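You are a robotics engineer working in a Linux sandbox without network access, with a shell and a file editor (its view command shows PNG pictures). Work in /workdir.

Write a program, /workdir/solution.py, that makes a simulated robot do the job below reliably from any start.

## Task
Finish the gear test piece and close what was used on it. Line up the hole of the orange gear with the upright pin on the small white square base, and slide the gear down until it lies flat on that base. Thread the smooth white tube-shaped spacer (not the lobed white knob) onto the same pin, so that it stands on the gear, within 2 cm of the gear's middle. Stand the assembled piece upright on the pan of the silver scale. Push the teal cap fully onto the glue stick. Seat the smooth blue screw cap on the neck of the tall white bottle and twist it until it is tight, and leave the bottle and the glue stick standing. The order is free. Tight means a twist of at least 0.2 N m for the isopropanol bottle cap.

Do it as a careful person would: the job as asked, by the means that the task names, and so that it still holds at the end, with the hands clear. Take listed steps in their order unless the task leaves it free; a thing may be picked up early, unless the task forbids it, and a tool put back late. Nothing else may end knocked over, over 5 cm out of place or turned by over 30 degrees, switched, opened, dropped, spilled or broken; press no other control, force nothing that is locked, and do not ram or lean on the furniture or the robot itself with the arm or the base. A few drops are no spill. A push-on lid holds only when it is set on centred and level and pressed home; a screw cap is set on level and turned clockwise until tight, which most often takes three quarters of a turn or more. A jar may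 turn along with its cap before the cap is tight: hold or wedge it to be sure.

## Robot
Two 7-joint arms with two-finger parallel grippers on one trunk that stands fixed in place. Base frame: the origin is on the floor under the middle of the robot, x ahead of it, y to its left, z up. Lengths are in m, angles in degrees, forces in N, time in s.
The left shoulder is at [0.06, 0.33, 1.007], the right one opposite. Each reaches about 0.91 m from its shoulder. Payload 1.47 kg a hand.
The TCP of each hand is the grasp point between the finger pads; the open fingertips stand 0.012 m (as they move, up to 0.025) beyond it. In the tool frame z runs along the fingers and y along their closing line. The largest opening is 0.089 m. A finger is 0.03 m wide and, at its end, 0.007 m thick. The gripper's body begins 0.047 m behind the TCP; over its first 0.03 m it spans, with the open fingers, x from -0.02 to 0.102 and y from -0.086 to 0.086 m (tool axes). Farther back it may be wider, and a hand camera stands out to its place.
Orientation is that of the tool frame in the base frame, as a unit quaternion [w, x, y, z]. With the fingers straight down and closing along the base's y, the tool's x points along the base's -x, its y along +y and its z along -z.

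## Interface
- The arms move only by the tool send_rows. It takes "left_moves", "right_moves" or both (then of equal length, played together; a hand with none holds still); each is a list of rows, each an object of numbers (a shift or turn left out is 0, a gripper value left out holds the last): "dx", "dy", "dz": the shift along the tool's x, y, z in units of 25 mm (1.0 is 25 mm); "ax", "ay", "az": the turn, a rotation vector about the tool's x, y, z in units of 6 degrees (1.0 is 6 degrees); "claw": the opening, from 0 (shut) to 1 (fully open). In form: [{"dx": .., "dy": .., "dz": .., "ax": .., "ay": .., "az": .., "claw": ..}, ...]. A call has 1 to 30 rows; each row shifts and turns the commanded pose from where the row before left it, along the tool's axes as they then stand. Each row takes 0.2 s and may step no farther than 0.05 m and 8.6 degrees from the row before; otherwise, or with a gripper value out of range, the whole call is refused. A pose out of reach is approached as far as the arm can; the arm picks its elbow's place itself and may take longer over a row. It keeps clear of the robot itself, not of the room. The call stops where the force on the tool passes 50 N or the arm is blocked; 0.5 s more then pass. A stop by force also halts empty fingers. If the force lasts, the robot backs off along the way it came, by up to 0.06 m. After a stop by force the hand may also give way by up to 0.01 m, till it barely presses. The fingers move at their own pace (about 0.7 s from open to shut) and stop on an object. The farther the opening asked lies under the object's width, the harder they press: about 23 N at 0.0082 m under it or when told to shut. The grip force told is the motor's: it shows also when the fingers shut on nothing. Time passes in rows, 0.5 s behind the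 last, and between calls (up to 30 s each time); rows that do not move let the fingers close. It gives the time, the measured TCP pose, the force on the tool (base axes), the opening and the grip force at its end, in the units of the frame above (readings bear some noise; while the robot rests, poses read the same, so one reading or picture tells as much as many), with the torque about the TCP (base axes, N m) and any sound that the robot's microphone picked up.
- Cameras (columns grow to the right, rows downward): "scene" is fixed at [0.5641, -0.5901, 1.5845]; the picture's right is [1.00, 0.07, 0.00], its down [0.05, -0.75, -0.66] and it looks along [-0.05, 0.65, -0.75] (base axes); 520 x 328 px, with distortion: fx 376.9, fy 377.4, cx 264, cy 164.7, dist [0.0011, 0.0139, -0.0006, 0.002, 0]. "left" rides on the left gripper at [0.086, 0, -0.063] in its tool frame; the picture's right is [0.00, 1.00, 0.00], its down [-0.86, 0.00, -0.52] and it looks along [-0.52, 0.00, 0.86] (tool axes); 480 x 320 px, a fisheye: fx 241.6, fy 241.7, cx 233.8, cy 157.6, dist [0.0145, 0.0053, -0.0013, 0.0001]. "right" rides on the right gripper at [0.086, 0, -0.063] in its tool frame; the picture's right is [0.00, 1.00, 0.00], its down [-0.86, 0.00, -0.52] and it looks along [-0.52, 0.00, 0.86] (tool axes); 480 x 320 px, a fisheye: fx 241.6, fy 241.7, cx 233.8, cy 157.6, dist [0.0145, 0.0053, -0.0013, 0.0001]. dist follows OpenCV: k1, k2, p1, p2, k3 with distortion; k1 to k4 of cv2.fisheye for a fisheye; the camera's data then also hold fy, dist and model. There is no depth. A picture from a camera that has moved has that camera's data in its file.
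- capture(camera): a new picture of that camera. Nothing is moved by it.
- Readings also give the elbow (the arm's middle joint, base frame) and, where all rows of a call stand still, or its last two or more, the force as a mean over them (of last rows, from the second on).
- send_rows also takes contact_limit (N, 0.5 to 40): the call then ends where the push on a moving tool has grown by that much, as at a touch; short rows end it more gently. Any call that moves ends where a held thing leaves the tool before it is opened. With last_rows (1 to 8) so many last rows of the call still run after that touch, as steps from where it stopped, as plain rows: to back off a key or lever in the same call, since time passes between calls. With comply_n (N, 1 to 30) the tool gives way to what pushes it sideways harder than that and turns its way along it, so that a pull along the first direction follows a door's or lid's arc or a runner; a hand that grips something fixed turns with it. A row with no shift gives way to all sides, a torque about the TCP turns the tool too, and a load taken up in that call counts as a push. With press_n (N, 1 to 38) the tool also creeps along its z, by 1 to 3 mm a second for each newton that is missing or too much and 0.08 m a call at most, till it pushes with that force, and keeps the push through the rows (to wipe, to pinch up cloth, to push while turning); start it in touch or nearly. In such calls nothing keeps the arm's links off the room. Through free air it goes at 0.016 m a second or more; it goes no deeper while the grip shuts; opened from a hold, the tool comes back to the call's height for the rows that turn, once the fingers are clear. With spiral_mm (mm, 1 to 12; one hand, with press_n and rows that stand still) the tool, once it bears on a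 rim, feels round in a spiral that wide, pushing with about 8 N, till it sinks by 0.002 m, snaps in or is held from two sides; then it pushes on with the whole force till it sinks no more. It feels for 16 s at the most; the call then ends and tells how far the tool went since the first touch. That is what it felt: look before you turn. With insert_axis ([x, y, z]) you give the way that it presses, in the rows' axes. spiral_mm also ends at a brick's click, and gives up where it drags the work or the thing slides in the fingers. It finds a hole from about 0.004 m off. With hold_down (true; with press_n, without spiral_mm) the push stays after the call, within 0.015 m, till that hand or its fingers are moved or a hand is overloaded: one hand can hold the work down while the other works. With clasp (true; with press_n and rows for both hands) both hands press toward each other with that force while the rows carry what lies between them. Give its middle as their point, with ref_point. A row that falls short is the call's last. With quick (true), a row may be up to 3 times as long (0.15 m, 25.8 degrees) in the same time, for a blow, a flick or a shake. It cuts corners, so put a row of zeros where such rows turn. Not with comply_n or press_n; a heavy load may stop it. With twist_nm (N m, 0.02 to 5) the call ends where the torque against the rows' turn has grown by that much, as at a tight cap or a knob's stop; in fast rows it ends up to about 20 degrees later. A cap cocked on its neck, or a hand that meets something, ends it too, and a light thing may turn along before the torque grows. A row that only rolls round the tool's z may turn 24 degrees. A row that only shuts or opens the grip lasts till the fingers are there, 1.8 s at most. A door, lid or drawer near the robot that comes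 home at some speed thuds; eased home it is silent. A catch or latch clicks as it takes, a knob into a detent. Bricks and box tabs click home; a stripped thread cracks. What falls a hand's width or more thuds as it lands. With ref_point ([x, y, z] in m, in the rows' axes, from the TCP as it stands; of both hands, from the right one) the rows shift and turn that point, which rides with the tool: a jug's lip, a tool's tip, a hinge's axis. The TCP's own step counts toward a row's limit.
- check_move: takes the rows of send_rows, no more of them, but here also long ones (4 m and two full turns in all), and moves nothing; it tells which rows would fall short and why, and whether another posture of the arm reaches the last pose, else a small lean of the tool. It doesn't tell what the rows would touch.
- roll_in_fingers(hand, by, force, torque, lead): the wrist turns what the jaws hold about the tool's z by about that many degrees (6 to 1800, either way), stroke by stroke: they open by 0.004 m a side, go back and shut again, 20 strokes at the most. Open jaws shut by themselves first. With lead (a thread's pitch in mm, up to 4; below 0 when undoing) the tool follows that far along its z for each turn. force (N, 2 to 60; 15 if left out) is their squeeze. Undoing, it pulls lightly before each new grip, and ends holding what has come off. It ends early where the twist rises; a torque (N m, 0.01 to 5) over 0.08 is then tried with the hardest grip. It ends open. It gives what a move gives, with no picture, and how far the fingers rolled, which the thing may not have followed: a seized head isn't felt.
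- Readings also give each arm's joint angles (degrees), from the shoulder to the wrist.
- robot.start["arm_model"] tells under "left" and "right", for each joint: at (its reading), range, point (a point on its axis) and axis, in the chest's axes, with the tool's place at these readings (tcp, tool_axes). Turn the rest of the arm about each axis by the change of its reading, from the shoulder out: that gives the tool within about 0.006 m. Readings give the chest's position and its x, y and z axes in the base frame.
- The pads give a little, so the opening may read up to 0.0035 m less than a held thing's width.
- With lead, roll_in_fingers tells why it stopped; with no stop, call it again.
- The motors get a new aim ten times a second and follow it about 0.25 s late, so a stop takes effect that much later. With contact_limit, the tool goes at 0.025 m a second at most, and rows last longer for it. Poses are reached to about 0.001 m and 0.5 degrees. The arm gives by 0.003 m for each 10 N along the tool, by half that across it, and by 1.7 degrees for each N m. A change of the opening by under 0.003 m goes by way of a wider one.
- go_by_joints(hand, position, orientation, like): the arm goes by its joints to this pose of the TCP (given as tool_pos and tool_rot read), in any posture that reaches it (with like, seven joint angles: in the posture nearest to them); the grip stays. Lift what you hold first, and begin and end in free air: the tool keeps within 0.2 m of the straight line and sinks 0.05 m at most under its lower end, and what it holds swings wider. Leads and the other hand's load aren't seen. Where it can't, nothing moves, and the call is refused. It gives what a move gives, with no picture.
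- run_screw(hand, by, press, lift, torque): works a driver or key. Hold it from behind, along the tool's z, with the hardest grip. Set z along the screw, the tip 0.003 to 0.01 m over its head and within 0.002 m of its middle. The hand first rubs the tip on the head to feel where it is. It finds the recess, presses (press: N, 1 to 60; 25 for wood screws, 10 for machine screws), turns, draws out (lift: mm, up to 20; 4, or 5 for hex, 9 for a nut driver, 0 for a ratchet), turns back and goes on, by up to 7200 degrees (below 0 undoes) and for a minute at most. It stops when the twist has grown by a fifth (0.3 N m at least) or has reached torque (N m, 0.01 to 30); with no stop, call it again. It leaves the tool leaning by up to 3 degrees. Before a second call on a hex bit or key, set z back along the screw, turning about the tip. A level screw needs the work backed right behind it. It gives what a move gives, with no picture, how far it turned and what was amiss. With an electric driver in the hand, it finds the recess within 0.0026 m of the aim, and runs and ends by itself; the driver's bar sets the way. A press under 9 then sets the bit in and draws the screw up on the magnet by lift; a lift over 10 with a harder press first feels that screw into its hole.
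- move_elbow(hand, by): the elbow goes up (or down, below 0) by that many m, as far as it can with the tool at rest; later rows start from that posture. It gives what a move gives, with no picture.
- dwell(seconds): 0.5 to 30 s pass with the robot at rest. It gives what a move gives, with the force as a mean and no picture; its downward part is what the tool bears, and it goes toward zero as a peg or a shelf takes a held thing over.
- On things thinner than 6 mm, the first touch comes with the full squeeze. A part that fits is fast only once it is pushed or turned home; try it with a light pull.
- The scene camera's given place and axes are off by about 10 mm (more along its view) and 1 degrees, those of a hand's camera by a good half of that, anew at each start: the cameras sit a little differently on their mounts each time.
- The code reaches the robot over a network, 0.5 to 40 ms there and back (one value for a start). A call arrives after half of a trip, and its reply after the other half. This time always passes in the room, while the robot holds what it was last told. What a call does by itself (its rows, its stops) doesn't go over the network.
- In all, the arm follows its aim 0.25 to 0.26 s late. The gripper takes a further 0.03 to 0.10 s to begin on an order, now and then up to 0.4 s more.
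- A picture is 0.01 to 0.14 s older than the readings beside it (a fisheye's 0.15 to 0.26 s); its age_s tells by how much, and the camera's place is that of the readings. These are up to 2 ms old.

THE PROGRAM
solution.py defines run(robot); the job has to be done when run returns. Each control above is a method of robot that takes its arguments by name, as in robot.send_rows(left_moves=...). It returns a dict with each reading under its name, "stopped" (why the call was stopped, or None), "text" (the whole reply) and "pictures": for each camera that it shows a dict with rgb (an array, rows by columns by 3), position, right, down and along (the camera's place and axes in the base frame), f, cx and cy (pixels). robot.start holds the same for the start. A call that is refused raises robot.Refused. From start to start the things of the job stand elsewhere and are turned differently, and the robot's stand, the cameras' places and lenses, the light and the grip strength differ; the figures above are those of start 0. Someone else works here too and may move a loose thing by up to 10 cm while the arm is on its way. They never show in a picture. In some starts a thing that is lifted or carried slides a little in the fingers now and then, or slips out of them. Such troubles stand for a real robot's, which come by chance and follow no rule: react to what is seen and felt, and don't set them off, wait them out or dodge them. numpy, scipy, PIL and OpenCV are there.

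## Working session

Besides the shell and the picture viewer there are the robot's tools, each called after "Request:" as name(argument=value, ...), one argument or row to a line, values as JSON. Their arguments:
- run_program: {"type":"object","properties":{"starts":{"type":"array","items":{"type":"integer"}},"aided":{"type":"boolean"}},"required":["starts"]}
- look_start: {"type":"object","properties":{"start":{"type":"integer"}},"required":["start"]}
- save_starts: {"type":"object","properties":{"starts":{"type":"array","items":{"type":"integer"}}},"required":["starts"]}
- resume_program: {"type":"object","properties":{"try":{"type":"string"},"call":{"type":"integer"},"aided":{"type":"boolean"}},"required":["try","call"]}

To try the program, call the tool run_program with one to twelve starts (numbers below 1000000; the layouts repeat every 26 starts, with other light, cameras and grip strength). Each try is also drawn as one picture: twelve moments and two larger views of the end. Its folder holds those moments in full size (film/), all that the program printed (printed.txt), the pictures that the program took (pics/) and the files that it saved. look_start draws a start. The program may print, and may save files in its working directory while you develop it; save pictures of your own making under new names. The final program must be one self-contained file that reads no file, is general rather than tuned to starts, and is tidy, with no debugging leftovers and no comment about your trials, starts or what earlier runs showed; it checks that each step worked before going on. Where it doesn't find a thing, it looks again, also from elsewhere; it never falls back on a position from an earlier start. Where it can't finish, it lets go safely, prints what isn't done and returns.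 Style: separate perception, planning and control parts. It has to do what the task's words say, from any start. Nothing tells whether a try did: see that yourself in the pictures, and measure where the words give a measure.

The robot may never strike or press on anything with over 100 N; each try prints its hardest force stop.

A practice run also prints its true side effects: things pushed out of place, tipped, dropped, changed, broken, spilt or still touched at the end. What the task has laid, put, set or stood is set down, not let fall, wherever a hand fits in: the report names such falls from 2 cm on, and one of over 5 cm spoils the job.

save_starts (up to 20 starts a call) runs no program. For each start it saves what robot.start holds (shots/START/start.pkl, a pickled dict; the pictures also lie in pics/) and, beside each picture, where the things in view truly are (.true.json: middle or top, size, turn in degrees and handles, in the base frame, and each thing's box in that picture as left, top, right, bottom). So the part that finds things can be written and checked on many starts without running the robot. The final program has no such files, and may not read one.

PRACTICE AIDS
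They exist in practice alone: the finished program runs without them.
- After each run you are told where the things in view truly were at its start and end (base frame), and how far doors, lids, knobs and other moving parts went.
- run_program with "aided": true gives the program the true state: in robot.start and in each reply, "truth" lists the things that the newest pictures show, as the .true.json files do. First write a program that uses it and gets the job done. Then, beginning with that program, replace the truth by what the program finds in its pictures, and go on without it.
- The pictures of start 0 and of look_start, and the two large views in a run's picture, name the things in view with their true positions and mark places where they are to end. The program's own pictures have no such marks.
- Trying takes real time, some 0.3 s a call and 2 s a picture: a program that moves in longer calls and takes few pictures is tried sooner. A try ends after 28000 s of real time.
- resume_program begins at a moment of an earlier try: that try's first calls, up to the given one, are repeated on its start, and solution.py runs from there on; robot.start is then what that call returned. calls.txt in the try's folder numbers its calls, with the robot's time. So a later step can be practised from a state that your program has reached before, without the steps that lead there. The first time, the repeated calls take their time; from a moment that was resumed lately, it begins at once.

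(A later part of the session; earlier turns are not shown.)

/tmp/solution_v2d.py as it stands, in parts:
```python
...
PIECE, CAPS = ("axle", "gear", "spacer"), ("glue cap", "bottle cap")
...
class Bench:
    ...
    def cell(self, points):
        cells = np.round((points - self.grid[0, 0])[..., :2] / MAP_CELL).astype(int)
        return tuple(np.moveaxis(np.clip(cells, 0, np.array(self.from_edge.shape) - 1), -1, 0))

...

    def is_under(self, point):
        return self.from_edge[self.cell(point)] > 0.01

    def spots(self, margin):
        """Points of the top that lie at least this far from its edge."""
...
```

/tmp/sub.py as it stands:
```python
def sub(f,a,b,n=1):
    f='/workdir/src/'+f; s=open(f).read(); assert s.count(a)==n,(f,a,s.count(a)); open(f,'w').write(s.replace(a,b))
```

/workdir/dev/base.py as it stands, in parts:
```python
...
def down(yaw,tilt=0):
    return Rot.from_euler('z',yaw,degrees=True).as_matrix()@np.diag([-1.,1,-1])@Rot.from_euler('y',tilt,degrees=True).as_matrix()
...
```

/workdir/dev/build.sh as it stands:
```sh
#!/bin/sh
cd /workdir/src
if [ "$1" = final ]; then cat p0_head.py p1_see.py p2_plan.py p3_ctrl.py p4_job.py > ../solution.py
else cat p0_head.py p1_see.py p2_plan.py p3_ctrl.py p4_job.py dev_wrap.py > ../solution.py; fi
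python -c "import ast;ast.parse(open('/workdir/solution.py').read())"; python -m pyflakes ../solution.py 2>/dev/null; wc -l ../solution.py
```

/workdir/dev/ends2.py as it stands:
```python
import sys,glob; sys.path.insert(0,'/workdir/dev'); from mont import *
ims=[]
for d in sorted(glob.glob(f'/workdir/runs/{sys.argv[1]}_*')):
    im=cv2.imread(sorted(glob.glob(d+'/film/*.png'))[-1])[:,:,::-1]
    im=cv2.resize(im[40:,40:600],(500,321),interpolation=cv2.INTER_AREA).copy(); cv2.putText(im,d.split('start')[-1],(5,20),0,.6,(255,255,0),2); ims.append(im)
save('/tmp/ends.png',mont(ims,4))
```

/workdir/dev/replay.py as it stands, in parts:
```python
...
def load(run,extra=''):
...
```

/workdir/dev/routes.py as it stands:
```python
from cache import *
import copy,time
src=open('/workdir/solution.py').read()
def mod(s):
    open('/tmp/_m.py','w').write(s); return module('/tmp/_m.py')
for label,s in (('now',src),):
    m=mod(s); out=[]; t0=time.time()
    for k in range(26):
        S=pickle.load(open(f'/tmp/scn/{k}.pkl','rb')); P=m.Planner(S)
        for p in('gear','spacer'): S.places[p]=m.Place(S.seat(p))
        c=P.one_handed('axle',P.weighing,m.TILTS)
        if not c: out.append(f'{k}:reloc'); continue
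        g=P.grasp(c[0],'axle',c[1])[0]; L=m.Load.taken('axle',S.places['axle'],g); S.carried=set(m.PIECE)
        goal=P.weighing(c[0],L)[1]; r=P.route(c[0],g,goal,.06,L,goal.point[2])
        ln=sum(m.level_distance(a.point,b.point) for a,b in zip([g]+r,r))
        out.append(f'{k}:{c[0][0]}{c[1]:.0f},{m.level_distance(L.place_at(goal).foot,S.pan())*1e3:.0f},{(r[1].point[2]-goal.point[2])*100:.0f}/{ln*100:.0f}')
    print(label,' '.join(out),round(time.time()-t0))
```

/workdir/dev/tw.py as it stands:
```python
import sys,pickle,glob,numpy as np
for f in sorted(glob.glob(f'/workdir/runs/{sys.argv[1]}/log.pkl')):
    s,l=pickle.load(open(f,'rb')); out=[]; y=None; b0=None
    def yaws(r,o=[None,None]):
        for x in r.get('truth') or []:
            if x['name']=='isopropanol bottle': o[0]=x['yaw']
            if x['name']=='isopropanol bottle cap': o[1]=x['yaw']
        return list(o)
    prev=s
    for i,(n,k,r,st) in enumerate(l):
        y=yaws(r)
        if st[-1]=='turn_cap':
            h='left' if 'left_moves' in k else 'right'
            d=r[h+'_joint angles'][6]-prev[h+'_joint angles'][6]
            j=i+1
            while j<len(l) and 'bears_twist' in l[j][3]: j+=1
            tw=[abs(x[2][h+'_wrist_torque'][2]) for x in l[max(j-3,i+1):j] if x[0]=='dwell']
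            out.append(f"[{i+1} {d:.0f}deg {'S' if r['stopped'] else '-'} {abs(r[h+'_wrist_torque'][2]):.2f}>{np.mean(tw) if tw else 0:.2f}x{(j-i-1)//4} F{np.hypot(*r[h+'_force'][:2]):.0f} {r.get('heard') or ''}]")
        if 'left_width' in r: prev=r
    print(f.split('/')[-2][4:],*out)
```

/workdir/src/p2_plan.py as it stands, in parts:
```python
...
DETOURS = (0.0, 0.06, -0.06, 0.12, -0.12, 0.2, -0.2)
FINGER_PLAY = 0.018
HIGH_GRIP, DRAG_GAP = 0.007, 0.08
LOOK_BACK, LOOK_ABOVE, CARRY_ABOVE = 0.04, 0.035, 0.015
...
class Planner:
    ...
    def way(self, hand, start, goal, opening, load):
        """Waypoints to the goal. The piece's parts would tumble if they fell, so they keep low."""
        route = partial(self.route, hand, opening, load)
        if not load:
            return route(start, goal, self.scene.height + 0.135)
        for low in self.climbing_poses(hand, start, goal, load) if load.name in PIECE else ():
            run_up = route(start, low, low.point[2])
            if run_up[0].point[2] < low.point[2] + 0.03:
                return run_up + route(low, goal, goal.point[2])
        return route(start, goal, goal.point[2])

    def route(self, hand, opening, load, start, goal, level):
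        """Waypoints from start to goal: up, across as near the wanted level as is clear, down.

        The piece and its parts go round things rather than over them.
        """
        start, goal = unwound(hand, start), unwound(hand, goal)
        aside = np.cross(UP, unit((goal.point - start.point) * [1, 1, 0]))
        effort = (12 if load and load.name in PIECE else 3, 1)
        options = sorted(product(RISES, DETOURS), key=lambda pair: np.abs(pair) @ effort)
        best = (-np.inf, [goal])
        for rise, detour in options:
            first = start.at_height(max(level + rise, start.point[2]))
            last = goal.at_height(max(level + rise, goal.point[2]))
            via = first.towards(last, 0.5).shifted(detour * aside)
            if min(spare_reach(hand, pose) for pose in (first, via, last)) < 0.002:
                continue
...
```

View /tmp/low.png

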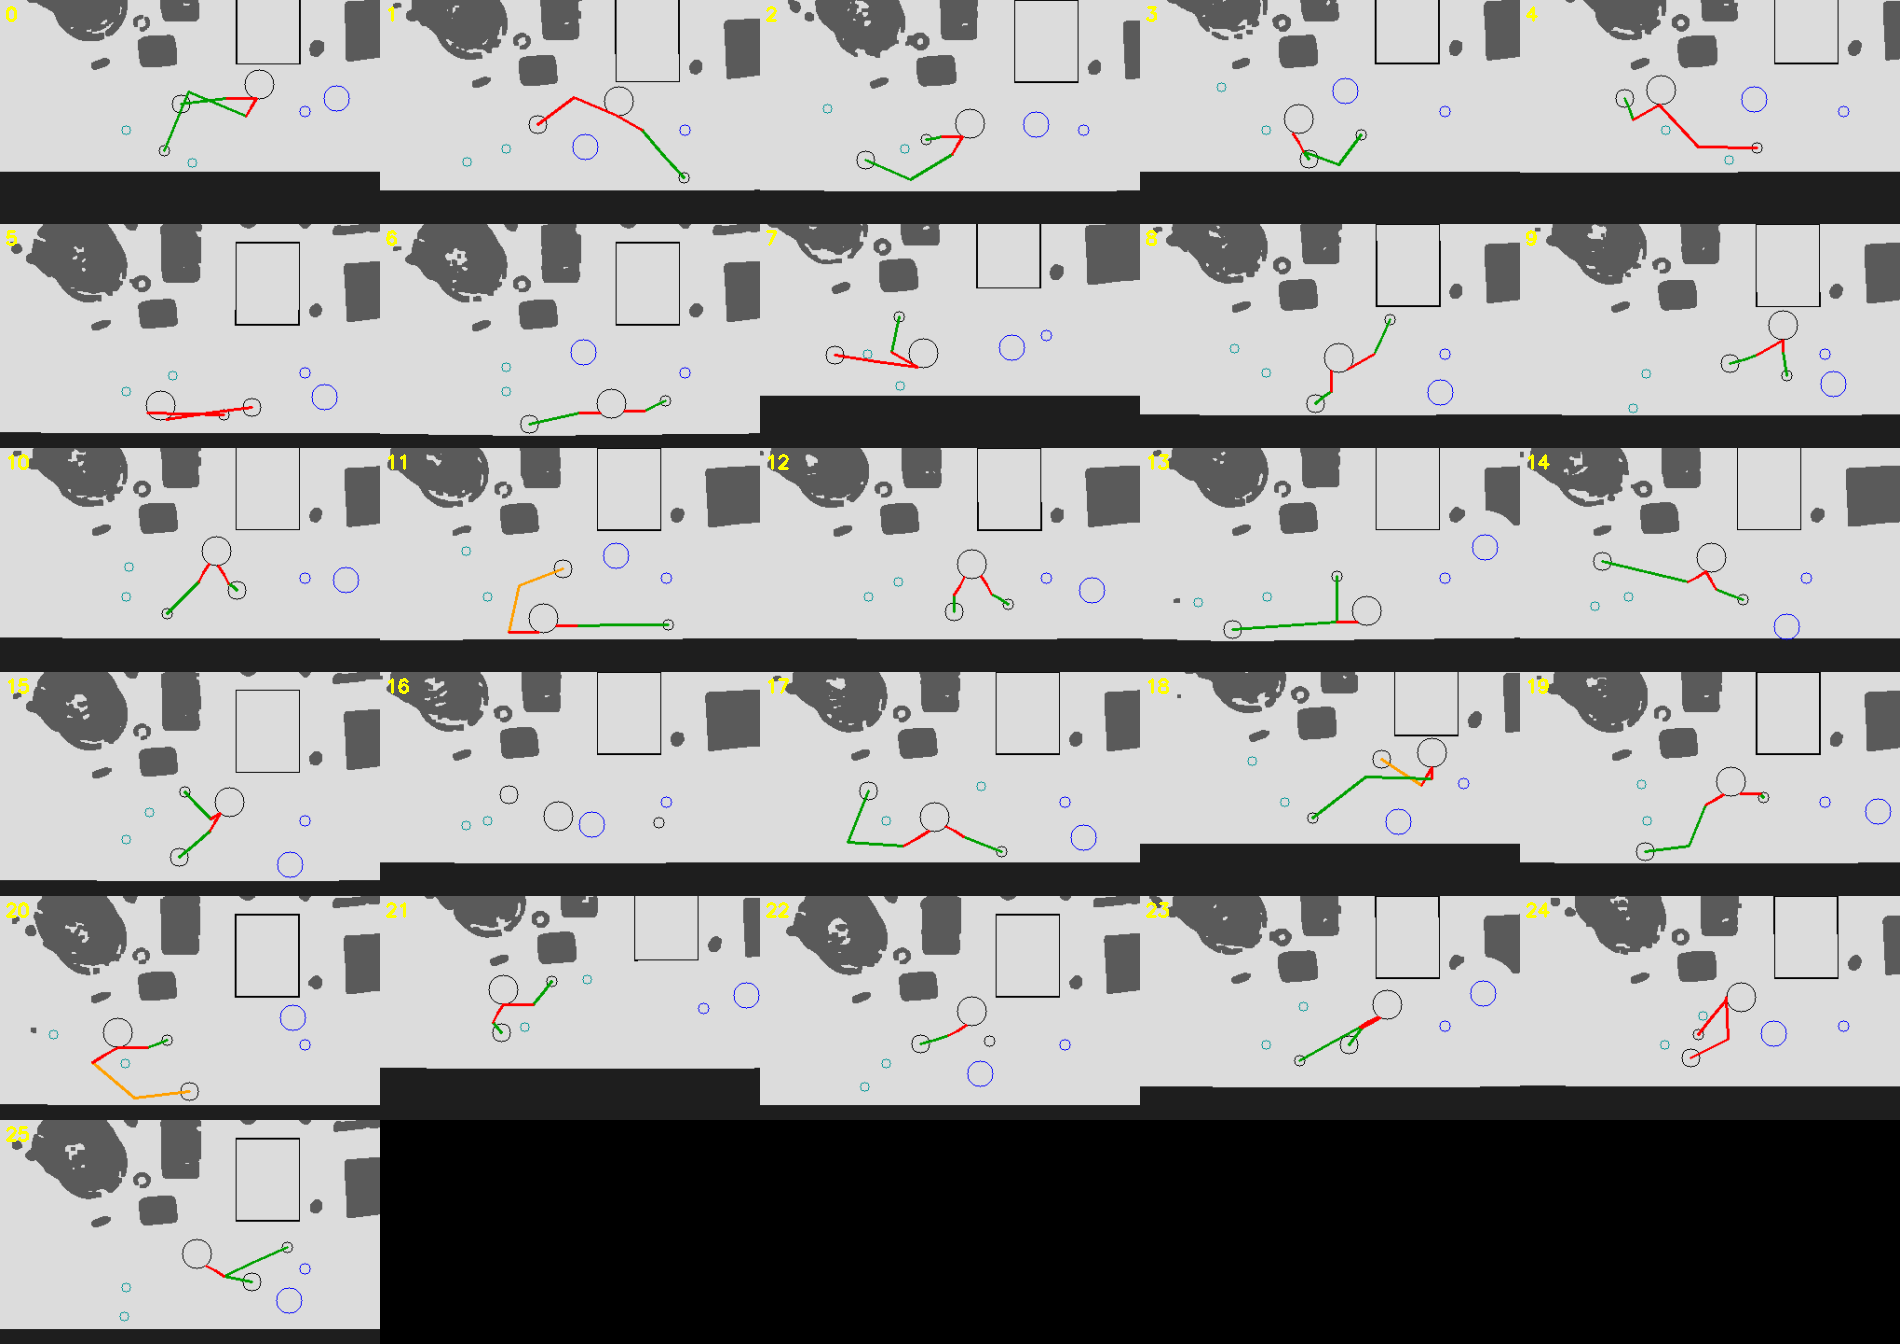

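```bash
cd /workdir && python - <<'E'
import sys,re; sys.path.insert(0,'/tmp')
from sub import sub
sub('p2_plan.py','''FINGER_PLAY = 0.018
''','''TUMBLERS = ("axle", "spacer")
FINGER_PLAY = 0.018
''')
sub('p2_plan.py','''        """Waypoints to the goal. The piece's parts would tumble if they fell, so they keep low."""''','''        """Waypoints to the goal. A load that would tumble if it slipped from high up keeps low."""''')
sub('p2_plan.py','''if load.name in PIECE else ():''','''if load.name in TUMBLERS else ():''')
sub('p2_plan.py','''(12 if load and load.name in PIECE else 3, 1)''','''(12 if load and load.name in TUMBLERS else 3, 1)''')
sub('p2_plan.py','''        """Waypoints from start to goal: up, across as near the wanted level as is clear, down.

        The piece and its parts go round things rather than over them.
        """''','''        """Waypoints from start to goal: up, across as near the wanted level as is clear, down."""''')
sub('p1_see.py','''    def is_under(self, point):
        return self.from_edge[self.cell(point)] > 0.01
''','''    def is_under(self, point):
        """Whether a thing that fell at this point would land well inside the top's edge."""
        return self.from_edge[self.cell(point)] > 0.04
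''')
E
grep -n "is_under" src/p[1-4]_{see,plan,ctrl,job}.py 2>/dev/null; dev/build.sh final; awk 'length>100' solution.py; cd dev; OMP_NUM_THREADS=1 python lowleg.py | awk '{printf "%s | ", $0} END {print ""}' | sed 's/([0-9.]*s)//g'; sed -i 's/r=P.route(c\[0\],g,goal,.06,L,goal.point\[2\])/r=P.way(c[0],g,goal,.06,L) if hasattr(P,"way") else P.route(c[0],g,goal,.06,L,goal.point[2])/; s/for label,s in ((.now.,src),):/for label,s in (("old",open("\/tmp\/solution_v2d.py").read()),("now",src)):/' routes.py; OMP_NUM_THREADS=1 python routes.py
```

```text
src/p1_see.py:237:    def is_under(self, point):
src/p2_plan.py:343:        for point in filter(self.scene.bench.is_under, around[np.argsort(efforts)]):
src/p2_plan.py:374:            if detour and not self.scene.bench.is_under(via.point):
2013 ../solution.py
0 gear:20cm@80  spacer:34cm@15 6cm@80  | 1 gear:24cm@80  spacer:17cm@15 8cm@80  | 2 gear:27cm@80  spacer:4cm@15 5cm@80  | 3 gear:8cm@80  spacer:22cm@80  | 4 gear:9cm@80  spacer:31cm@100  | 5 gear:23cm@80  spacer:20cm@80  | 6 gear:19cm@80  spacer:6cm@15 6cm@80  | 7 gear:23cm@80  spacer:10cm@15 8cm@80  | 8 gear:10cm@80  spacer:10cm@15 8cm@80  | 9 gear:16cm@80  spacer:6cm@15 3cm@80  | 10 gear:8cm@80  spacer:12cm@15 6cm@80  | 11 gear:18cm@80  spacer:23cm@15 8cm@80  | 12 gear:10cm@80  spacer:5cm@15 6cm@80  | 13 gear:34cm@80  spacer:12cm@15 6cm@80  | 14 gear:28cm@80  spacer:8cm@15 6cm@80  | 15 gear:16cm@80  spacer:10cm@15 3cm@80  | 16 gear:reloc spacer:reloc | 17 gear:20cm@80  spacer:11cm@15 5cm@80  | 18 gear:14cm@80  spacer:36cm@15 3cm@80  | 19 gear:26cm@80  spacer:1cm@15 6cm@80  | 20 gear:22cm@80  spacer:6cm@15 8cm@80  | 21 gear:8cm@80  spacer:8cm@15 8cm@80  | 22 gear:13cm@80  spacer:reloc | 23 gear:11cm@80  spacer:19cm@15 5cm@80  | 24 gear:22cm@80  spacer:12cm@100  | 25 gear:13cm@80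  spacer:18cm@15 6cm@80  | 
old 0:r12,18,0/17 1:r12,0,0/20 2:r0,9,0/31 3:r12,18,4/56 4:reloc 5:r0,0,2/60 6:r0,0,0/43 7:r22,0,0/38 8:r12,0,0/32 9:r12,0,0/18 10:r12,0,0/23 11:r12,0,2/49 12:r12,0,0/24 13:r12,0,0/36 14:r12,0,0/26 15:r0,0,0/23 16:reloc 17:r12,0,0/41 18:r12,0,0/18 19:r12,0,0/25 20:l12,18,0/47 21:reloc 22:r0,0,0/23 23:r12,0,0/21 24:r0,9,0/25 25:r0,0,0/29 2
now 0:r12,18,0/17 1:r12,0,0/20 2:r0,9,0/31 3:r12,18,4/56 4:reloc 5:r0,0,2/60 6:r0,0,0/43 7:r22,0,0/38 8:r12,0,0/32 9:r12,0,0/18 10:r12,0,0/23 11:r12,0,2/49 12:r12,0,0/24 13:r12,0,0/36 14:r12,0,0/26 15:r0,0,0/23 16:reloc 17:r12,0,0/41 18:r12,0,0/18 19:r12,0,0/25 20:l12,18,0/47 21:reloc 22:r0,0,0/23 23:r12,0,0/21 24:r0,9,0/25 25:r0,0,0/29 3
```

```bash
cd /workdir && cp solution.py /tmp/solution_v2f.py && dev/build.sh
```

```text
2074 ../solution.py
```

Request:
run_program(
  starts=[530037,530038,530039,530040,530041,530042,530043,530044,530045,530046,530047,530048],
)

```text
start 530037: the program ran to its end; ended at 335 s after 246 calls; force stops 0; side effects: none; picture: runs/060_start530037/film.png
truly, at the start (base frame, m): printed gear middle [0.515, 0.195, 0.768], turned -104.0 degrees; test axle foot top [0.578, -0.022, 0.767], turned 98.0 degrees; printed spacer middle [0.372, -0.197, 0.772], turned 132.0 degrees; printed test axle middle [0.578, -0.022, 0.782], turned 98.0 degrees; kitchen scale pan top [0.758, -0.1, 0.778], turned -90.0 degrees; glue stick middle [0.414, 0.387, 0.803], turned -96.0 degrees; isopropanol bottle middle [0.454, 0.068, 0.851], turned 177.0 degrees; glue stick cap middle [0.45, 0.28, 0.774], turned -90.0 degrees; isopropanol bottle cap middle [0.5, -0.2, 0.768], turned -90.0 degrees; usb stick middle [0.625, 0.34, 0.764], turned -70.0 degrees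; sponge middle [0.65, 0.19, 0.776]; kitchen scale tare button middle [0.654, -0.155, 0.779], slid to -0.0 (shut 0.0, open 0.002)
truly, at the end (base frame, m): printed gear middle [0.758, -0.101, 0.794], turned -51.0 degrees; test axle foot top [0.758, -0.1, 0.785], turned 110.0 degrees; printed spacer middle [0.76, -0.1, 0.814], turned 113.0 degrees; printed test axle middle [0.758, -0.1, 0.8], turned 110.0 degrees; kitchen scale pan top [0.758, -0.1, 0.778], turned -90.0 degrees; glue stick middle [0.415, 0.386, 0.803], turned -96.0 degrees; isopropanol bottle middle [0.455, 0.068, 0.851], turned 146.0 degrees; glue stick cap middle [0.415, 0.386, 0.842], turned -68.0 degrees
truly, parts that move: kitchen scale tare button slides from 0 (shut) to 2 (open) mm: -0 at the start, -0 to -0 on the way, -0 at the end
139 in hand glue cap later [-0.6   0.11 -4.87] true

start 530038: the program ran to its end; ended at 367 s after 266 calls; force stops 0; side effects: none; picture: runs/060_start530038/film.png
truly, at the start (base frame, m): printed gear middle [0.42, 0.335, 0.768], turned 47.0 degrees; test axle foot top [0.517, 0.055, 0.767], turned -71.0 degrees; printed spacer middle [0.475, 0.171, 0.772], turned 0.0 degrees; printed test axle middle [0.517, 0.055, 0.782], turned -71.0 degrees; kitchen scale pan top [0.758, -0.15, 0.778], turned -90.0 degrees; glue stick middle [0.557, 0.437, 0.803], turned -30.0 degrees; isopropanol bottle middle [0.516, -0.122, 0.851], turned -15.0 degrees; glue stick cap middle [0.45, 0.23, 0.774], turned -90.0 degrees; isopropanol bottle cap middle [0.5, -0.25, 0.768], turned -90.0 degrees; usb stick middle [0.625, 0.29, 0.764], turned -70.0 degrees; sponge middle [0.65, 0.14, 0.776]
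truly, at the end (base frame, m): printed gear middle [0.75, -0.15, 0.794], turned -80.0 degrees; test axle foot top [0.749, -0.15, 0.785], turned -170.0 degrees; printed spacer middle [0.748, -0.151, 0.814], turned -62.0 degrees; printed test axle middle [0.749, -0.15, 0.8], turned -170.0 degrees; kitchen scale pan top [0.758, -0.15, 0.778], turned -90.0 degrees; glue stick middle [0.558, 0.437, 0.803], turned -29.0 degrees; isopropanol bottle middle [0.519, -0.123, 0.851], turned -38.0 degrees; glue stick cap middle [0.558, 0.437, 0.842], turned -70.0 degrees
truly, parts that move: kitchen scale tare button slides from 0 (shut) to 2 (open) mm: -0 at the start, -0 to -0 on the way, -0 at the end
112 Trouble: the move was stopped: stopped in row 7 (right hand): the held thing left the tool; the commanded pose

start 530039: the program ran to its end; ended at 379 s after 280 calls; force stops 0; side effects: none; picture: runs/060_start530039/film.png
truly, at the start (base frame, m): printed gear middle [0.423, 0.166, 0.768], turned 164.0 degrees; test axle foot top [0.529, 0.194, 0.767], turned -167.0 degrees; printed spacer middle [0.487, 0.024, 0.772], turned -154.0 degrees; printed test axle middle [0.529, 0.194, 0.782], turned -167.0 degrees; kitchen scale pan top [0.808, -0.1, 0.778], turned -90.0 degrees; glue stick middle [0.615, 0.402, 0.803], turned 127.0 degrees; isopropanol bottle middle [0.606, 0.068, 0.851], turned -7.0 degrees; glue stick cap middle [0.5, 0.28, 0.774], turned -90.0 degrees; isopropanol bottle cap middle [0.55, -0.2, 0.768], turned -90.0 degrees; usb stick middle [0.675, 0.34, 0.764], turned -70.0 degrees
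truly, at the end (base frame, m): printed gear middle [0.788, -0.101, 0.794], turned 174.0 degrees; test axle foot top [0.787, -0.101, 0.785], turned -160.0 degrees; printed spacer middle [0.787, -0.099, 0.814], turned -136.0 degrees; printed test axle middle [0.787, -0.101, 0.8], turned -160.0 degrees; kitchen scale pan top [0.808, -0.1, 0.778], turned -90.0 degrees; glue stick middle [0.616, 0.402, 0.803], turned 127.0 degrees; isopropanol bottle middle [0.608, 0.066, 0.851], turned -23.0 degrees; glue stick cap middle [0.616, 0.402, 0.842], turned -69.0 degrees
truly, parts that move: kitchen scale tare button slides from 0 (shut) to 2 (open) mm: -0 at the start, -0 to -0 on the way, -0 at the end

start 530040: the program ran to its end; ended at 362 s after 258 calls; force stops 0; side effects: none; picture: runs/060_start530040/film.png
truly, at the start (base frame, m): printed gear middle [0.586, 0.338, 0.768], turned 48.0 degrees; test axle foot top [0.608, 0.24, 0.767], turned 79.0 degrees; printed spacer middle [0.453, -0.016, 0.772], turned -115.0 degrees; printed test axle middle [0.608, 0.24, 0.782], turned 79.0 degrees; kitchen scale pan top [0.808, -0.15, 0.778], turned -90.0 degrees; glue stick middle [0.421, 0.057, 0.803], turned 123.0 degrees; isopropanol bottle middle [0.584, -0.008, 0.851], turned 64.0 degrees; isopropanol bottle cap middle [0.55, -0.25, 0.768], turned -90.0 degrees; glue stick cap middle [0.5, 0.23, 0.774], turned -90.0 degrees
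truly, at the end (base frame, m): printed gear middle [0.799, -0.15, 0.794], turned -142.0 degrees; test axle foot top [0.8, -0.15, 0.785], turned -170.0 degrees; printed spacer middle [0.799, -0.151, 0.814], turned 56.0 degrees; printed test axle middle [0.8, -0.15, 0.8], turned -170.0 degrees; kitchen scale pan top [0.808, -0.15, 0.778], turned -90.0 degrees; glue stick middle [0.422, 0.056, 0.803], turned 123.0 degrees; isopropanol bottle middle [0.587, -0.008, 0.851], turned 37.0 degrees
truly, parts that move: kitchen scale tare button slides from 0 (shut) to 2 (open) mm: -0 at the start, -0 to -0 on the way, -0 at the end

start 530041: the program ran to its end; ended at 387 s after 281 calls; force stops 0; side effects: none; picture: runs/060_start530041/film.png
truly, at the start (base frame, m): printed gear middle [0.357, -0.059, 0.768], turned 46.0 degrees; test axle foot top [0.363, 0.187, 0.767], turned 150.0 degrees; printed spacer middle [0.336, 0.017, 0.772], turned 40.0 degrees; printed test axle middle [0.363, 0.187, 0.782], turned 150.0 degrees; kitchen scale pan top [0.708, -0.1, 0.778], turned -90.0 degrees; glue stick middle [0.443, 0.156, 0.803], turned -55.0 degrees; isopropanol bottle middle [0.384, -0.254, 0.851], turned -177.0 degrees; isopropanol bottle cap middle [0.45, -0.2, 0.768], turned -90.0 degrees; glue stick cap middle [0.4, 0.28, 0.774], turned -90.0 degrees; kitchen scale tare button middle [0.604, -0.155, 0.779], slid to -0.0 (shut 0.0, open 0.002); printed knob middle [0.61, -0.23, 0.772], turned 12.0 degrees; sponge middle [0.6, 0.19, 0.776]; kitchen scale middle [0.69, -0.1, 0.769], turned -90.0 degrees; usb stick middle [0.575, 0.34, 0.764], turned -70.0 degrees; cleaning cloth middle [0.665, -0.385, 0.763], its own corners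 [[0.584, -0.314, 0.761], [0.583, -0.32, 0.763], [0.588, -0.319, 0.764], [0.591, -0.316, 0.766]], 27% lying open
truly, at the end (base frame, m): printed gear middle [0.707, -0.098, 0.794], turned -132.0 degrees; test axle foot top [0.708, -0.099, 0.785], turned 20.0 degrees; printed spacer middle [0.707, -0.098, 0.814], turned -99.0 degrees; printed test axle middle [0.708, -0.099, 0.8], turned 20.0 degrees; kitchen scale pan top [0.708, -0.1, 0.778], turned -90.0 degrees; glue stick middle [0.444, 0.155, 0.803], turned -55.0 degrees; isopropanol bottle middle [0.388, -0.255, 0.851], turned 158.0 degrees; isopropanol bottle cap middle [0.388, -0.255, 0.939], turned 82.0 degrees; sanding block middle [0.585, 0.52, 0.775], turned -95.0 degrees
truly, parts that move: kitchen scale tare button slides from 0 (shut) to 2 (open) mm: -0 at the start, -0 to -0 on the way, -0 at the end
197 patchy bottle cap 0.076

start 530042: the program ran to its end; ended at 326 s after 238 calls; force stops 0; side effects: none; picture: runs/060_start530042/film.png
truly, at the start (base frame, m): printed gear middle [0.314, 0.218, 0.768], turned 77.0 degrees; test axle foot top [0.369, -0.002, 0.767], turned 164.0 degrees; printed spacer middle [0.375, -0.147, 0.772], turned -66.0 degrees; printed test axle middle [0.369, -0.002, 0.782], turned 164.0 degrees; kitchen scale pan top [0.708, -0.1, 0.778], turned -90.0 degrees; glue stick middle [0.465, 0.281, 0.803], turned 130.0 degrees; isopropanol bottle middle [0.505, 0.074, 0.851], turned 135.0 degrees; glue stick cap middle [0.4, 0.28, 0.774], turned -90.0 degrees; isopropanol bottle cap middle [0.45, -0.2, 0.768], turned -90.0 degrees; sponge middle [0.6, 0.19, 0.776]
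truly, at the end (base frame, m): printed gear middle [0.708, -0.099, 0.794], turned -6.0 degrees; test axle foot top [0.708, -0.099, 0.785], turned 109.0 degrees; printed spacer middle [0.708, -0.098, 0.814], turned -90.0 degrees; printed test axle middle [0.708, -0.099, 0.8], turned 109.0 degrees; kitchen scale pan top [0.708, -0.1, 0.778], turned -90.0 degrees; glue stick middle [0.466, 0.281, 0.803], turned 130.0 degrees; isopropanol bottle middle [0.509, 0.079, 0.851], turned 103.0 degrees; glue stick cap middle [0.466, 0.281, 0.842], turned -140.0 degrees; sanding block middle [0.585, 0.52, 0.775], turned -95.0 degrees
truly, parts that move: kitchen scale tare button slides from 0 (shut) to 2 (open) mm: -0 at the start, -0 to -0 on the way, -0 at the end

start 530043: the program ran to its end; ended at 355 s after 262 calls; force stops 0; side effects: none; picture: runs/060_start530043/film.png
truly, at the start (base frame, m): printed gear middle [0.497, 0.416, 0.768], turned 60.0 degrees; test axle foot top [0.503, 0.179, 0.767], turned 168.0 degrees; printed spacer middle [0.601, 0.244, 0.772], turned -96.0 degrees; printed test axle middle [0.503, 0.179, 0.782], turned 168.0 degrees; kitchen scale pan top [0.808, -0.05, 0.778], turned -90.0 degrees; glue stick middle [0.416, 0.241, 0.803], turned 43.0 degrees; isopropanol bottle middle [0.519, -0.059, 0.851], turned 49.0 degrees; glue stick cap middle [0.5, 0.33, 0.774], turned -90.0 degrees
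truly, at the end (base frame, m): printed gear middle [0.808, -0.049, 0.794], turned 29.0 degrees; test axle foot top [0.809, -0.049, 0.785], turned 110.0 degrees; printed spacer middle [0.808, -0.049, 0.814], turned -165.0 degrees; printed test axle middle [0.809, -0.049, 0.8], turned 110.0 degrees; kitchen scale pan top [0.808, -0.05, 0.778], turned -90.0 degrees; glue stick middle [0.418, 0.24, 0.803], turned 43.0 degrees; isopropanol bottle middle [0.519, -0.059, 0.851], turned 37.0 degrees; glue stick cap middle [0.418, 0.24, 0.842], turned -111.0 degrees
truly, parts that move: kitchen scale tare button slides from 0 (shut) to 2 (open) mm: -0 at the start, -0 to -0 on the way, -0 at the end
136 in hand glue cap later [-1.13  0.05  0.14] true 
139 in hand glue cap later [ 0.97 -0.03 -3.51] true 
191 in hand bottle cap later [-0.08  0.06 -4.91] true

start 530044: the program ran to its end; ended at 366 s after 266 calls; force stops 0; side effects: none; picture: runs/060_start530044/film.png
truly, at the start (base frame, m): printed gear middle [0.368, 0.149, 0.768], turned -73.0 degrees; test axle foot top [0.491, 0.086, 0.767], turned -77.0 degrees; printed spacer middle [0.594, -0.053, 0.772], turned 18.0 degrees; printed test axle middle [0.491, 0.086, 0.782], turned -77.0 degrees; kitchen scale pan top [0.758, -0.1, 0.778], turned -90.0 degrees; glue stick middle [0.516, 0.366, 0.803], turned 64.0 degrees; isopropanol bottle middle [0.397, -0.188, 0.851], turned -21.0 degrees; isopropanol bottle cap middle [0.5, -0.2, 0.768], turned -90.0 degrees; glue stick cap middle [0.45, 0.28, 0.774], turned -90.0 degrees; kitchen scale tare button middle [0.654, -0.155, 0.779], slid to -0.0 (shut 0.0, open 0.002)
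truly, at the end (base frame, m): printed gear middle [0.759, -0.098, 0.794], turned -65.0 degrees; test axle foot top [0.758, -0.098, 0.785], turned -70.0 degrees; printed spacer middle [0.759, -0.1, 0.814], turned 37.0 degrees; printed test axle middle [0.758, -0.098, 0.8], turned -70.0 degrees; kitchen scale pan top [0.758, -0.1, 0.778], turned -90.0 degrees; glue stick middle [0.517, 0.367, 0.803], turned 63.0 degrees; isopropanol bottle middle [0.4, -0.186, 0.851], turned -46.0 degrees; glue stick cap middle [0.517, 0.367, 0.842], turned -91.0 degrees; isopropanol bottle cap middle [0.4, -0.186, 0.939], turned -135.0 degrees
truly, parts that move: kitchen scale tare button slides from 0 (shut) to 2 (open) mm: -0 at the start, -0 to -0 on the way, -0 at the end; top pedestal drawer slides from 0 (shut) to 455 (open) mm: 0 at the start, 0 to 0 on the way, 0 at the end
107 Trouble: the move was stopped: stopped in row 12 (right hand): the held thing left the tool; the commanded pos

start 530045: the program ran to its end; ended at 341 s after 252 calls; force stops 0; side effects: none; picture: runs/060_start530045/film.png
truly, at the start (base frame, m): printed gear middle [0.476, 0.055, 0.768], turned 52.0 degrees; test axle foot top [0.577, -0.087, 0.767], turned -180.0 degrees; printed spacer middle [0.444, -0.098, 0.772], turned 84.0 degrees; printed test axle middle [0.577, -0.087, 0.782], turned -180.0 degrees; kitchen scale pan top [0.758, -0.1, 0.778], turned -90.0 degrees; glue stick middle [0.356, 0.316, 0.803], turned 117.0 degrees; isopropanol bottle middle [0.421, -0.222, 0.851], turned 130.0 degrees; glue stick cap middle [0.45, 0.28, 0.774], turned -90.0 degrees; isopropanol bottle cap middle [0.5, -0.2, 0.768], turned -90.0 degrees; sponge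 middle [0.65, 0.19, 0.776]
truly, at the end (base frame, m): printed gear middle [0.757, -0.099, 0.794], turned 100.0 degrees; test axle foot top [0.758, -0.1, 0.785], turned -160.0 degrees; printed spacer middle [0.759, -0.099, 0.814], turned 164.0 degrees; printed test axle middle [0.758, -0.1, 0.8], turned -160.0 degrees; kitchen scale pan top [0.758, -0.1, 0.778], turned -90.0 degrees; glue stick middle [0.357, 0.316, 0.803], turned 117.0 degrees; isopropanol bottle middle [0.424, -0.223, 0.851], turned 111.0 degrees; glue stick cap middle [0.357, 0.316, 0.842], turned -70.0 degrees; isopropanol bottle cap middle [0.424, -0.223, 0.939], turned 126.0 degrees
truly, parts that move: kitchen scale tare button slides from 0 (shut) to 2 (open) mm: -0 at the start, -0 to -0 on the way, -0 at the end

start 530046: the program ran to its end; ended at 327 s after 234 calls; force stops 0; side effects: none; picture: runs/060_start530046/film.png
truly, at the start (base frame, m): printed gear middle [0.466, -0.018, 0.768], turned -25.0 degrees; test axle foot top [0.572, 0.039, 0.767], turned 95.0 degrees; printed spacer middle [0.403, 0.17, 0.772], turned -49.0 degrees; printed test axle middle [0.572, 0.039, 0.782], turned 95.0 degrees; kitchen scale pan top [0.758, -0.1, 0.778], turned -90.0 degrees; glue stick middle [0.528, 0.274, 0.803], turned 171.0 degrees; isopropanol bottle middle [0.495, -0.309, 0.851], turned 74.0 degrees; glue stick cap middle [0.45, 0.28, 0.774], turned -90.0 degrees; isopropanol bottle cap middle [0.5, -0.2, 0.768], turned -90.0 degrees; kitchen scale tare button middle [0.654, -0.155, 0.779], slid to -0.0 (shut 0.0, open 0.002); sponge middle [0.65, 0.19, 0.776]
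truly, at the end (base frame, m): printed gear middle [0.756, -0.1, 0.794], turned -38.0 degrees; test axle foot top [0.757, -0.1, 0.785], turned 110.0 degrees; printed spacer middle [0.757, -0.101, 0.814], turned -34.0 degrees; printed test axle middle [0.757, -0.1, 0.8], turned 110.0 degrees; kitchen scale pan top [0.758, -0.1, 0.778], turned -90.0 degrees; glue stick middle [0.529, 0.274, 0.803], turned 171.0 degrees; isopropanol bottle middle [0.498, -0.309, 0.851], turned 63.0 degrees; isopropanol bottle cap middle [0.498, -0.309, 0.939], turned 47.0 degrees; glue stick cap middle [0.529, 0.274, 0.842], turned -60.0 degrees
truly, parts that move: kitchen scale tare button slides from 0 (shut) to 2 (open) mm: -0 at the start, -0 to -0 on the way, -0 at the end

start 530047: the program ran to its end; ended at 325 s after 243 calls; force stops 0; side effects: none; picture: runs/060_start530047/film.png
truly, at the start (base frame, m): printed gear middle [0.525, 0.127, 0.768], turned 131.0 degrees; test axle foot top [0.394, 0.179, 0.767], turned -61.0 degrees; printed spacer middle [0.376, -0.154, 0.772], turned 91.0 degrees; printed test axle middle [0.394, 0.179, 0.782], turned -61.0 degrees; kitchen scale pan top [0.758, -0.05, 0.778], turned -90.0 degrees; glue stick middle [0.575, 0.388, 0.803], turned 87.0 degrees; isopropanol bottle middle [0.561, -0.014, 0.851], turned -143.0 degrees; glue stick cap middle [0.45, 0.33, 0.774], turned -90.0 degrees; isopropanol bottle cap middle [0.5, -0.15, 0.768], turned -90.0 degrees; sponge middle [0.65, 0.24, 0.776]; usb stick middle [0.625, 0.39, 0.764], turned -70.0 degrees
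truly, at the end (base frame, m): printed gear middle [0.757, -0.05, 0.794], turned 120.0 degrees; test axle foot top [0.757, -0.05, 0.785], turned -70.0 degrees; printed spacer middle [0.758, -0.05, 0.814], turned 113.0 degrees; printed test axle middle [0.757, -0.05, 0.8], turned -70.0 degrees; kitchen scale pan top [0.758, -0.05, 0.778], turned -90.0 degrees; glue stick middle [0.577, 0.388, 0.803], turned 87.0 degrees; isopropanol bottle middle [0.563, -0.016, 0.851], turned -175.0 degrees; glue stick cap middle [0.577, 0.388, 0.842], turned -79.0 degrees
truly, parts that move: kitchen scale tare button slides from 0 (shut) to 2 (open) mm: -0 at the start, -0 to -0 on the way, -0 at the end

start 530048: the program ran to its end; ended at 317 s after 236 calls; force stops 0; side effects: none; picture: runs/060_start530048/film.png
truly, at the start (base frame, m): printed gear middle [0.409, 0.099, 0.768], turned -30.0 degrees; test axle foot top [0.537, 0.051, 0.767], turned 148.0 degrees; printed spacer middle [0.43, -0.047, 0.772], turned -50.0 degrees; printed test axle middle [0.537, 0.051, 0.782], turned 148.0 degrees; kitchen scale pan top [0.758, -0.05, 0.778], turned -90.0 degrees; glue stick middle [0.49, 0.249, 0.803], turned 175.0 degrees; isopropanol bottle middle [0.468, -0.273, 0.851], turned -134.0 degrees; isopropanol bottle cap middle [0.5, -0.15, 0.768], turned -90.0 degrees; glue stick cap middle [0.45, 0.33, 0.774], turned -90.0 degrees
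truly, at the end (base frame, m): printed gear middle [0.757, -0.049, 0.794], turned -62.0 degrees; test axle foot top [0.756, -0.05, 0.785], turned 110.0 degrees; printed spacer middle [0.757, -0.049, 0.814], turned -89.0 degrees; printed test axle middle [0.756, -0.05, 0.8], turned 110.0 degrees; kitchen scale pan top [0.758, -0.05, 0.778], turned -90.0 degrees; glue stick middle [0.491, 0.249, 0.803], turned 175.0 degrees; isopropanol bottle middle [0.473, -0.277, 0.851], turned -147.0 degrees; isopropanol bottle cap middle [0.473, -0.277, 0.939], turned 64.0 degrees; glue stick cap middle [0.491, 0.249, 0.842], turned -81.0 degrees
truly, parts that move: kitchen scale tare button slides from 0 (shut) to 2 (open) mm: -0 at the start, -0 to -0 on the way, -0 at the end
```

```bash
cd /workdir/dev && python slips.py 60; OMP_NUM_THREADS=1 python tw.py '060*' | sed 's/.*>\(0\.[0-9]*\)x.*/\1/' | xargs; grep -h "Done\|Not done" ../runs/060_*/notes.txt | sort | uniq -c; OMP_NUM_THREADS=1 python parked2.py 60 | head -7; python ends2.py 060; python -c "
import cv2; im=cv2.imread('/tmp/ends.png'); cv2.imwrite('/tmp/ends.png',cv2.resize(im,None,fx=.8,fy=.8,interpolation=cv2.INTER_AREA))"
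```

```text
060_start530038 axle height 33 stands along -10 aside -10
060_start530044 axle height 34 stands along -56 aside -4
0.31 0.31 0.34 0.34 0.34 0.33 0.33 0.31 0.31 0.35 0.36 0.35
     12    ! Done: the cap on the glue stick
     12    ! Done: the cap tight on the bottle
     12    ! Done: the test piece, assembled and on the scale
41
-55 3 [ 26. -44. -42. 118. -28.  97. -11.] max|J1| [35. 51. 54.] n>160 0 elbow [1.13 1.15 1.23]
-40 19 [  5. -35. -32. 119. -17.  91. -22.] max|J1| [38. 48. 62.] n>160 0 elbow [1.08 1.09 1.27]
-25 18 [ -9. -31. -23. 120. -12.  89. -29.] max|J1| [27. 42. 52.] n>160 0 elbow [1.07 1.11 1.22]
-10 1 [-26. -29. -11. 121.  -5.  88. -35.] max|J1| [30. 30. 30.] n>160 0 elbow [1.24 1.24 1.24]
20 0.15 0 1.0698
25 0.07 0 1.0698
```

View /tmp/ends.png

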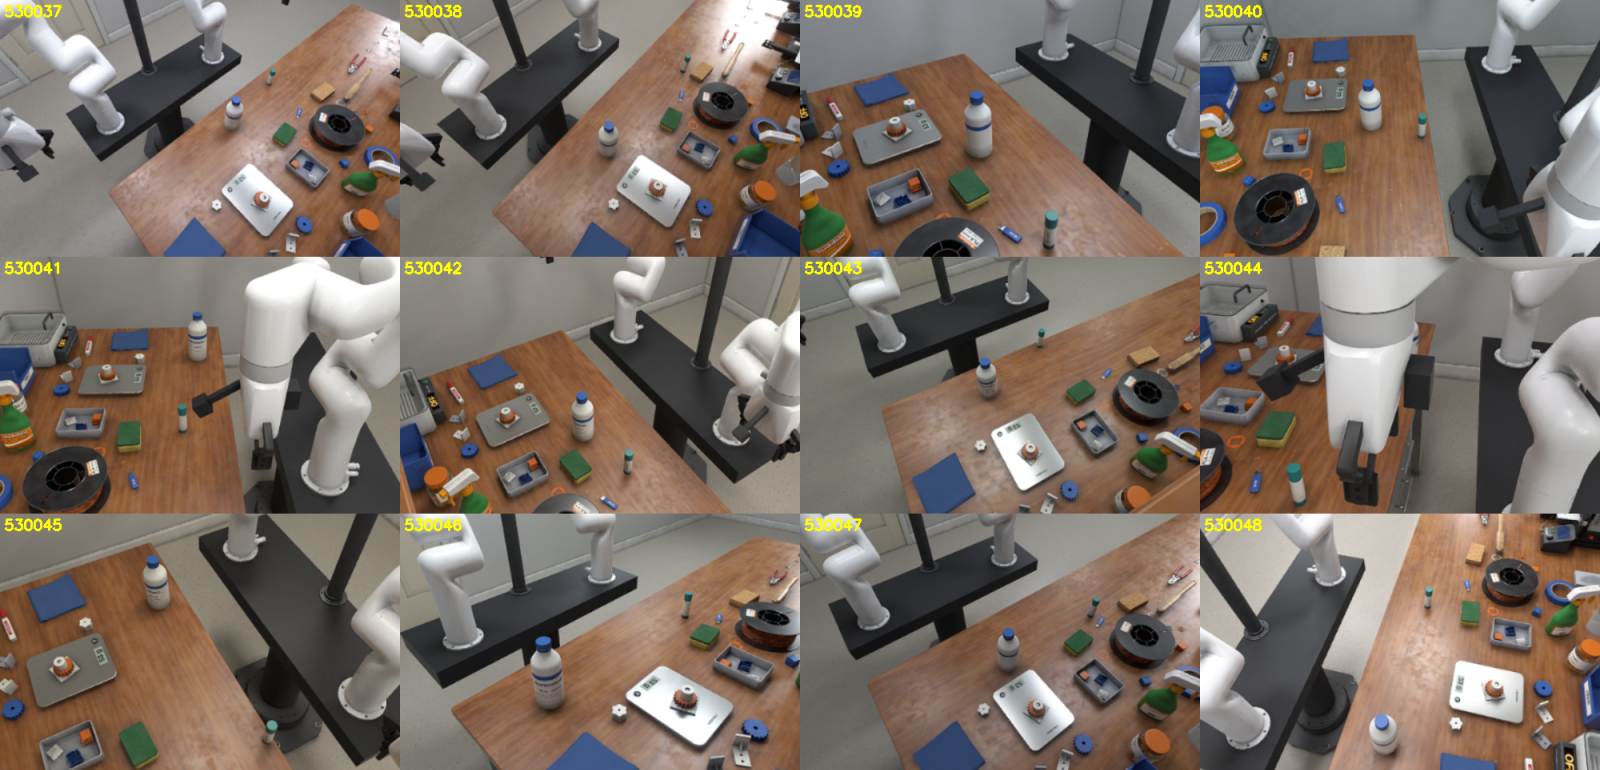

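```bash
cd /workdir && dev/build.sh final && cmp solution.py /tmp/solution_v2f.py && diff /tmp/solution_v2d.py solution.py; grep -nE "open\(|pickle|import os|truth|print\(" solution.py
```

```text
2013 ../solution.py
426c426,427
<         return self.from_edge[self.cell(point)] > 0.01
---
>         """Whether a thing that fell at this point would land well inside the top's edge."""
>         return self.from_edge[self.cell(point)] > 0.04
911a913
> TUMBLERS = ("axle", "spacer")
1236,1237c1238,1261
<     def route(self, hand, start, goal, opening, load, level):
<         """Waypoints from start to goal: up, across as near the wanted level as is clear, down.
---
>     def climbing_poses(self, hand, start, goal, load):
>         """Low poses with room to climb, close by a high goal, for a part that is still low."""
>         level = self.scene.height + CARRY_ABOVE + load.below
>         if not start.point[2] < level < goal.point[2] - 0.04:
>             return
>         around = goal.point + np.vstack([circle(radius, 12) for radius in (0.03, 0.055, 0.08)])
>         efforts = 2 * level_distance(around, goal.point) + level_distance(around, start.point)
>         for point in filter(self.scene.bench.is_under, around[np.argsort(efforts)]):
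>             high = replace(goal, point=point)
>             climb = (high.at_height(level), high)
>             if (all(reaches(hand, pose, 0.004) for pose in climb)
>                     and self.clearance(climb, load.width, load) > 0.02):
>                 yield climb[0]
> 
>     def way(self, hand, start, goal, opening, load):
>         """Waypoints to the goal. A load that would tumble if it slipped from high up keeps low."""
>         route = partial(self.route, hand, opening, load)
>         if not load:
>             return route(start, goal, self.scene.height + 0.135)
>         for low in self.climbing_poses(hand, start, goal, load) if load.name in TUMBLERS else ():
>             run_up = route(start, low, low.point[2])
>             if run_up[0].point[2] < low.point[2] + 0.03:
>                 return run_up + route(low, goal, goal.point[2])
>         return route(start, goal, goal.point[2])
1239,1240c1263,1264
<         The piece would topple if it slipped from high up, so it goes round things if it can.
<         """
---
>     def route(self, hand, opening, load, start, goal, level):
>         """Waypoints from start to goal: up, across as near the wanted level as is clear, down."""
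1243c1267
<         effort = (12 if load and load.name == "axle" else 3, 1)
---
>         effort = (12 if load and load.name in TUMBLERS else 3, 1)
1365a1390,1393
>     def has_drifted(self, hand):
>         """Whether a parked arm's elbow has wandered far from its usual place."""
>         return np.abs(np.subtract(self.readings[f"{hand}_joint angles"], USUAL_POSTURE)).max() > 30
> 
1534,1537c1562,1563
<         load = self.loads[hand]
<         level = goal.point[2] if load else self.scene.height + 0.135
<         self.go(hand, self.planner.route(hand, self.arms.pose(hand), goal, self.arms.opening(hand),
<                                          load, level))
---
>         start, opening = self.arms.pose(hand), self.arms.opening(hand)
>         self.go(hand, self.planner.way(hand, start, goal, opening, self.loads[hand]))
1539a1566
>         """Take the hand out of the way, and an empty hand's arm back into its usual posture."""
1541a1569,1570
>             if not self.loads[hand] and self.arms.has_drifted(hand):
>                 self.arms.swing_to(hand, parking_pose(hand))
1988:                print(f"Trouble: {trouble}")
1997:                print(f"Trouble: {trouble}")
2005:            print("Nothing is done, as the bench could not be surveyed")
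2008:            print(f"{'Done' if self.attempt(step, things) else 'Not done'}: {title}")
```

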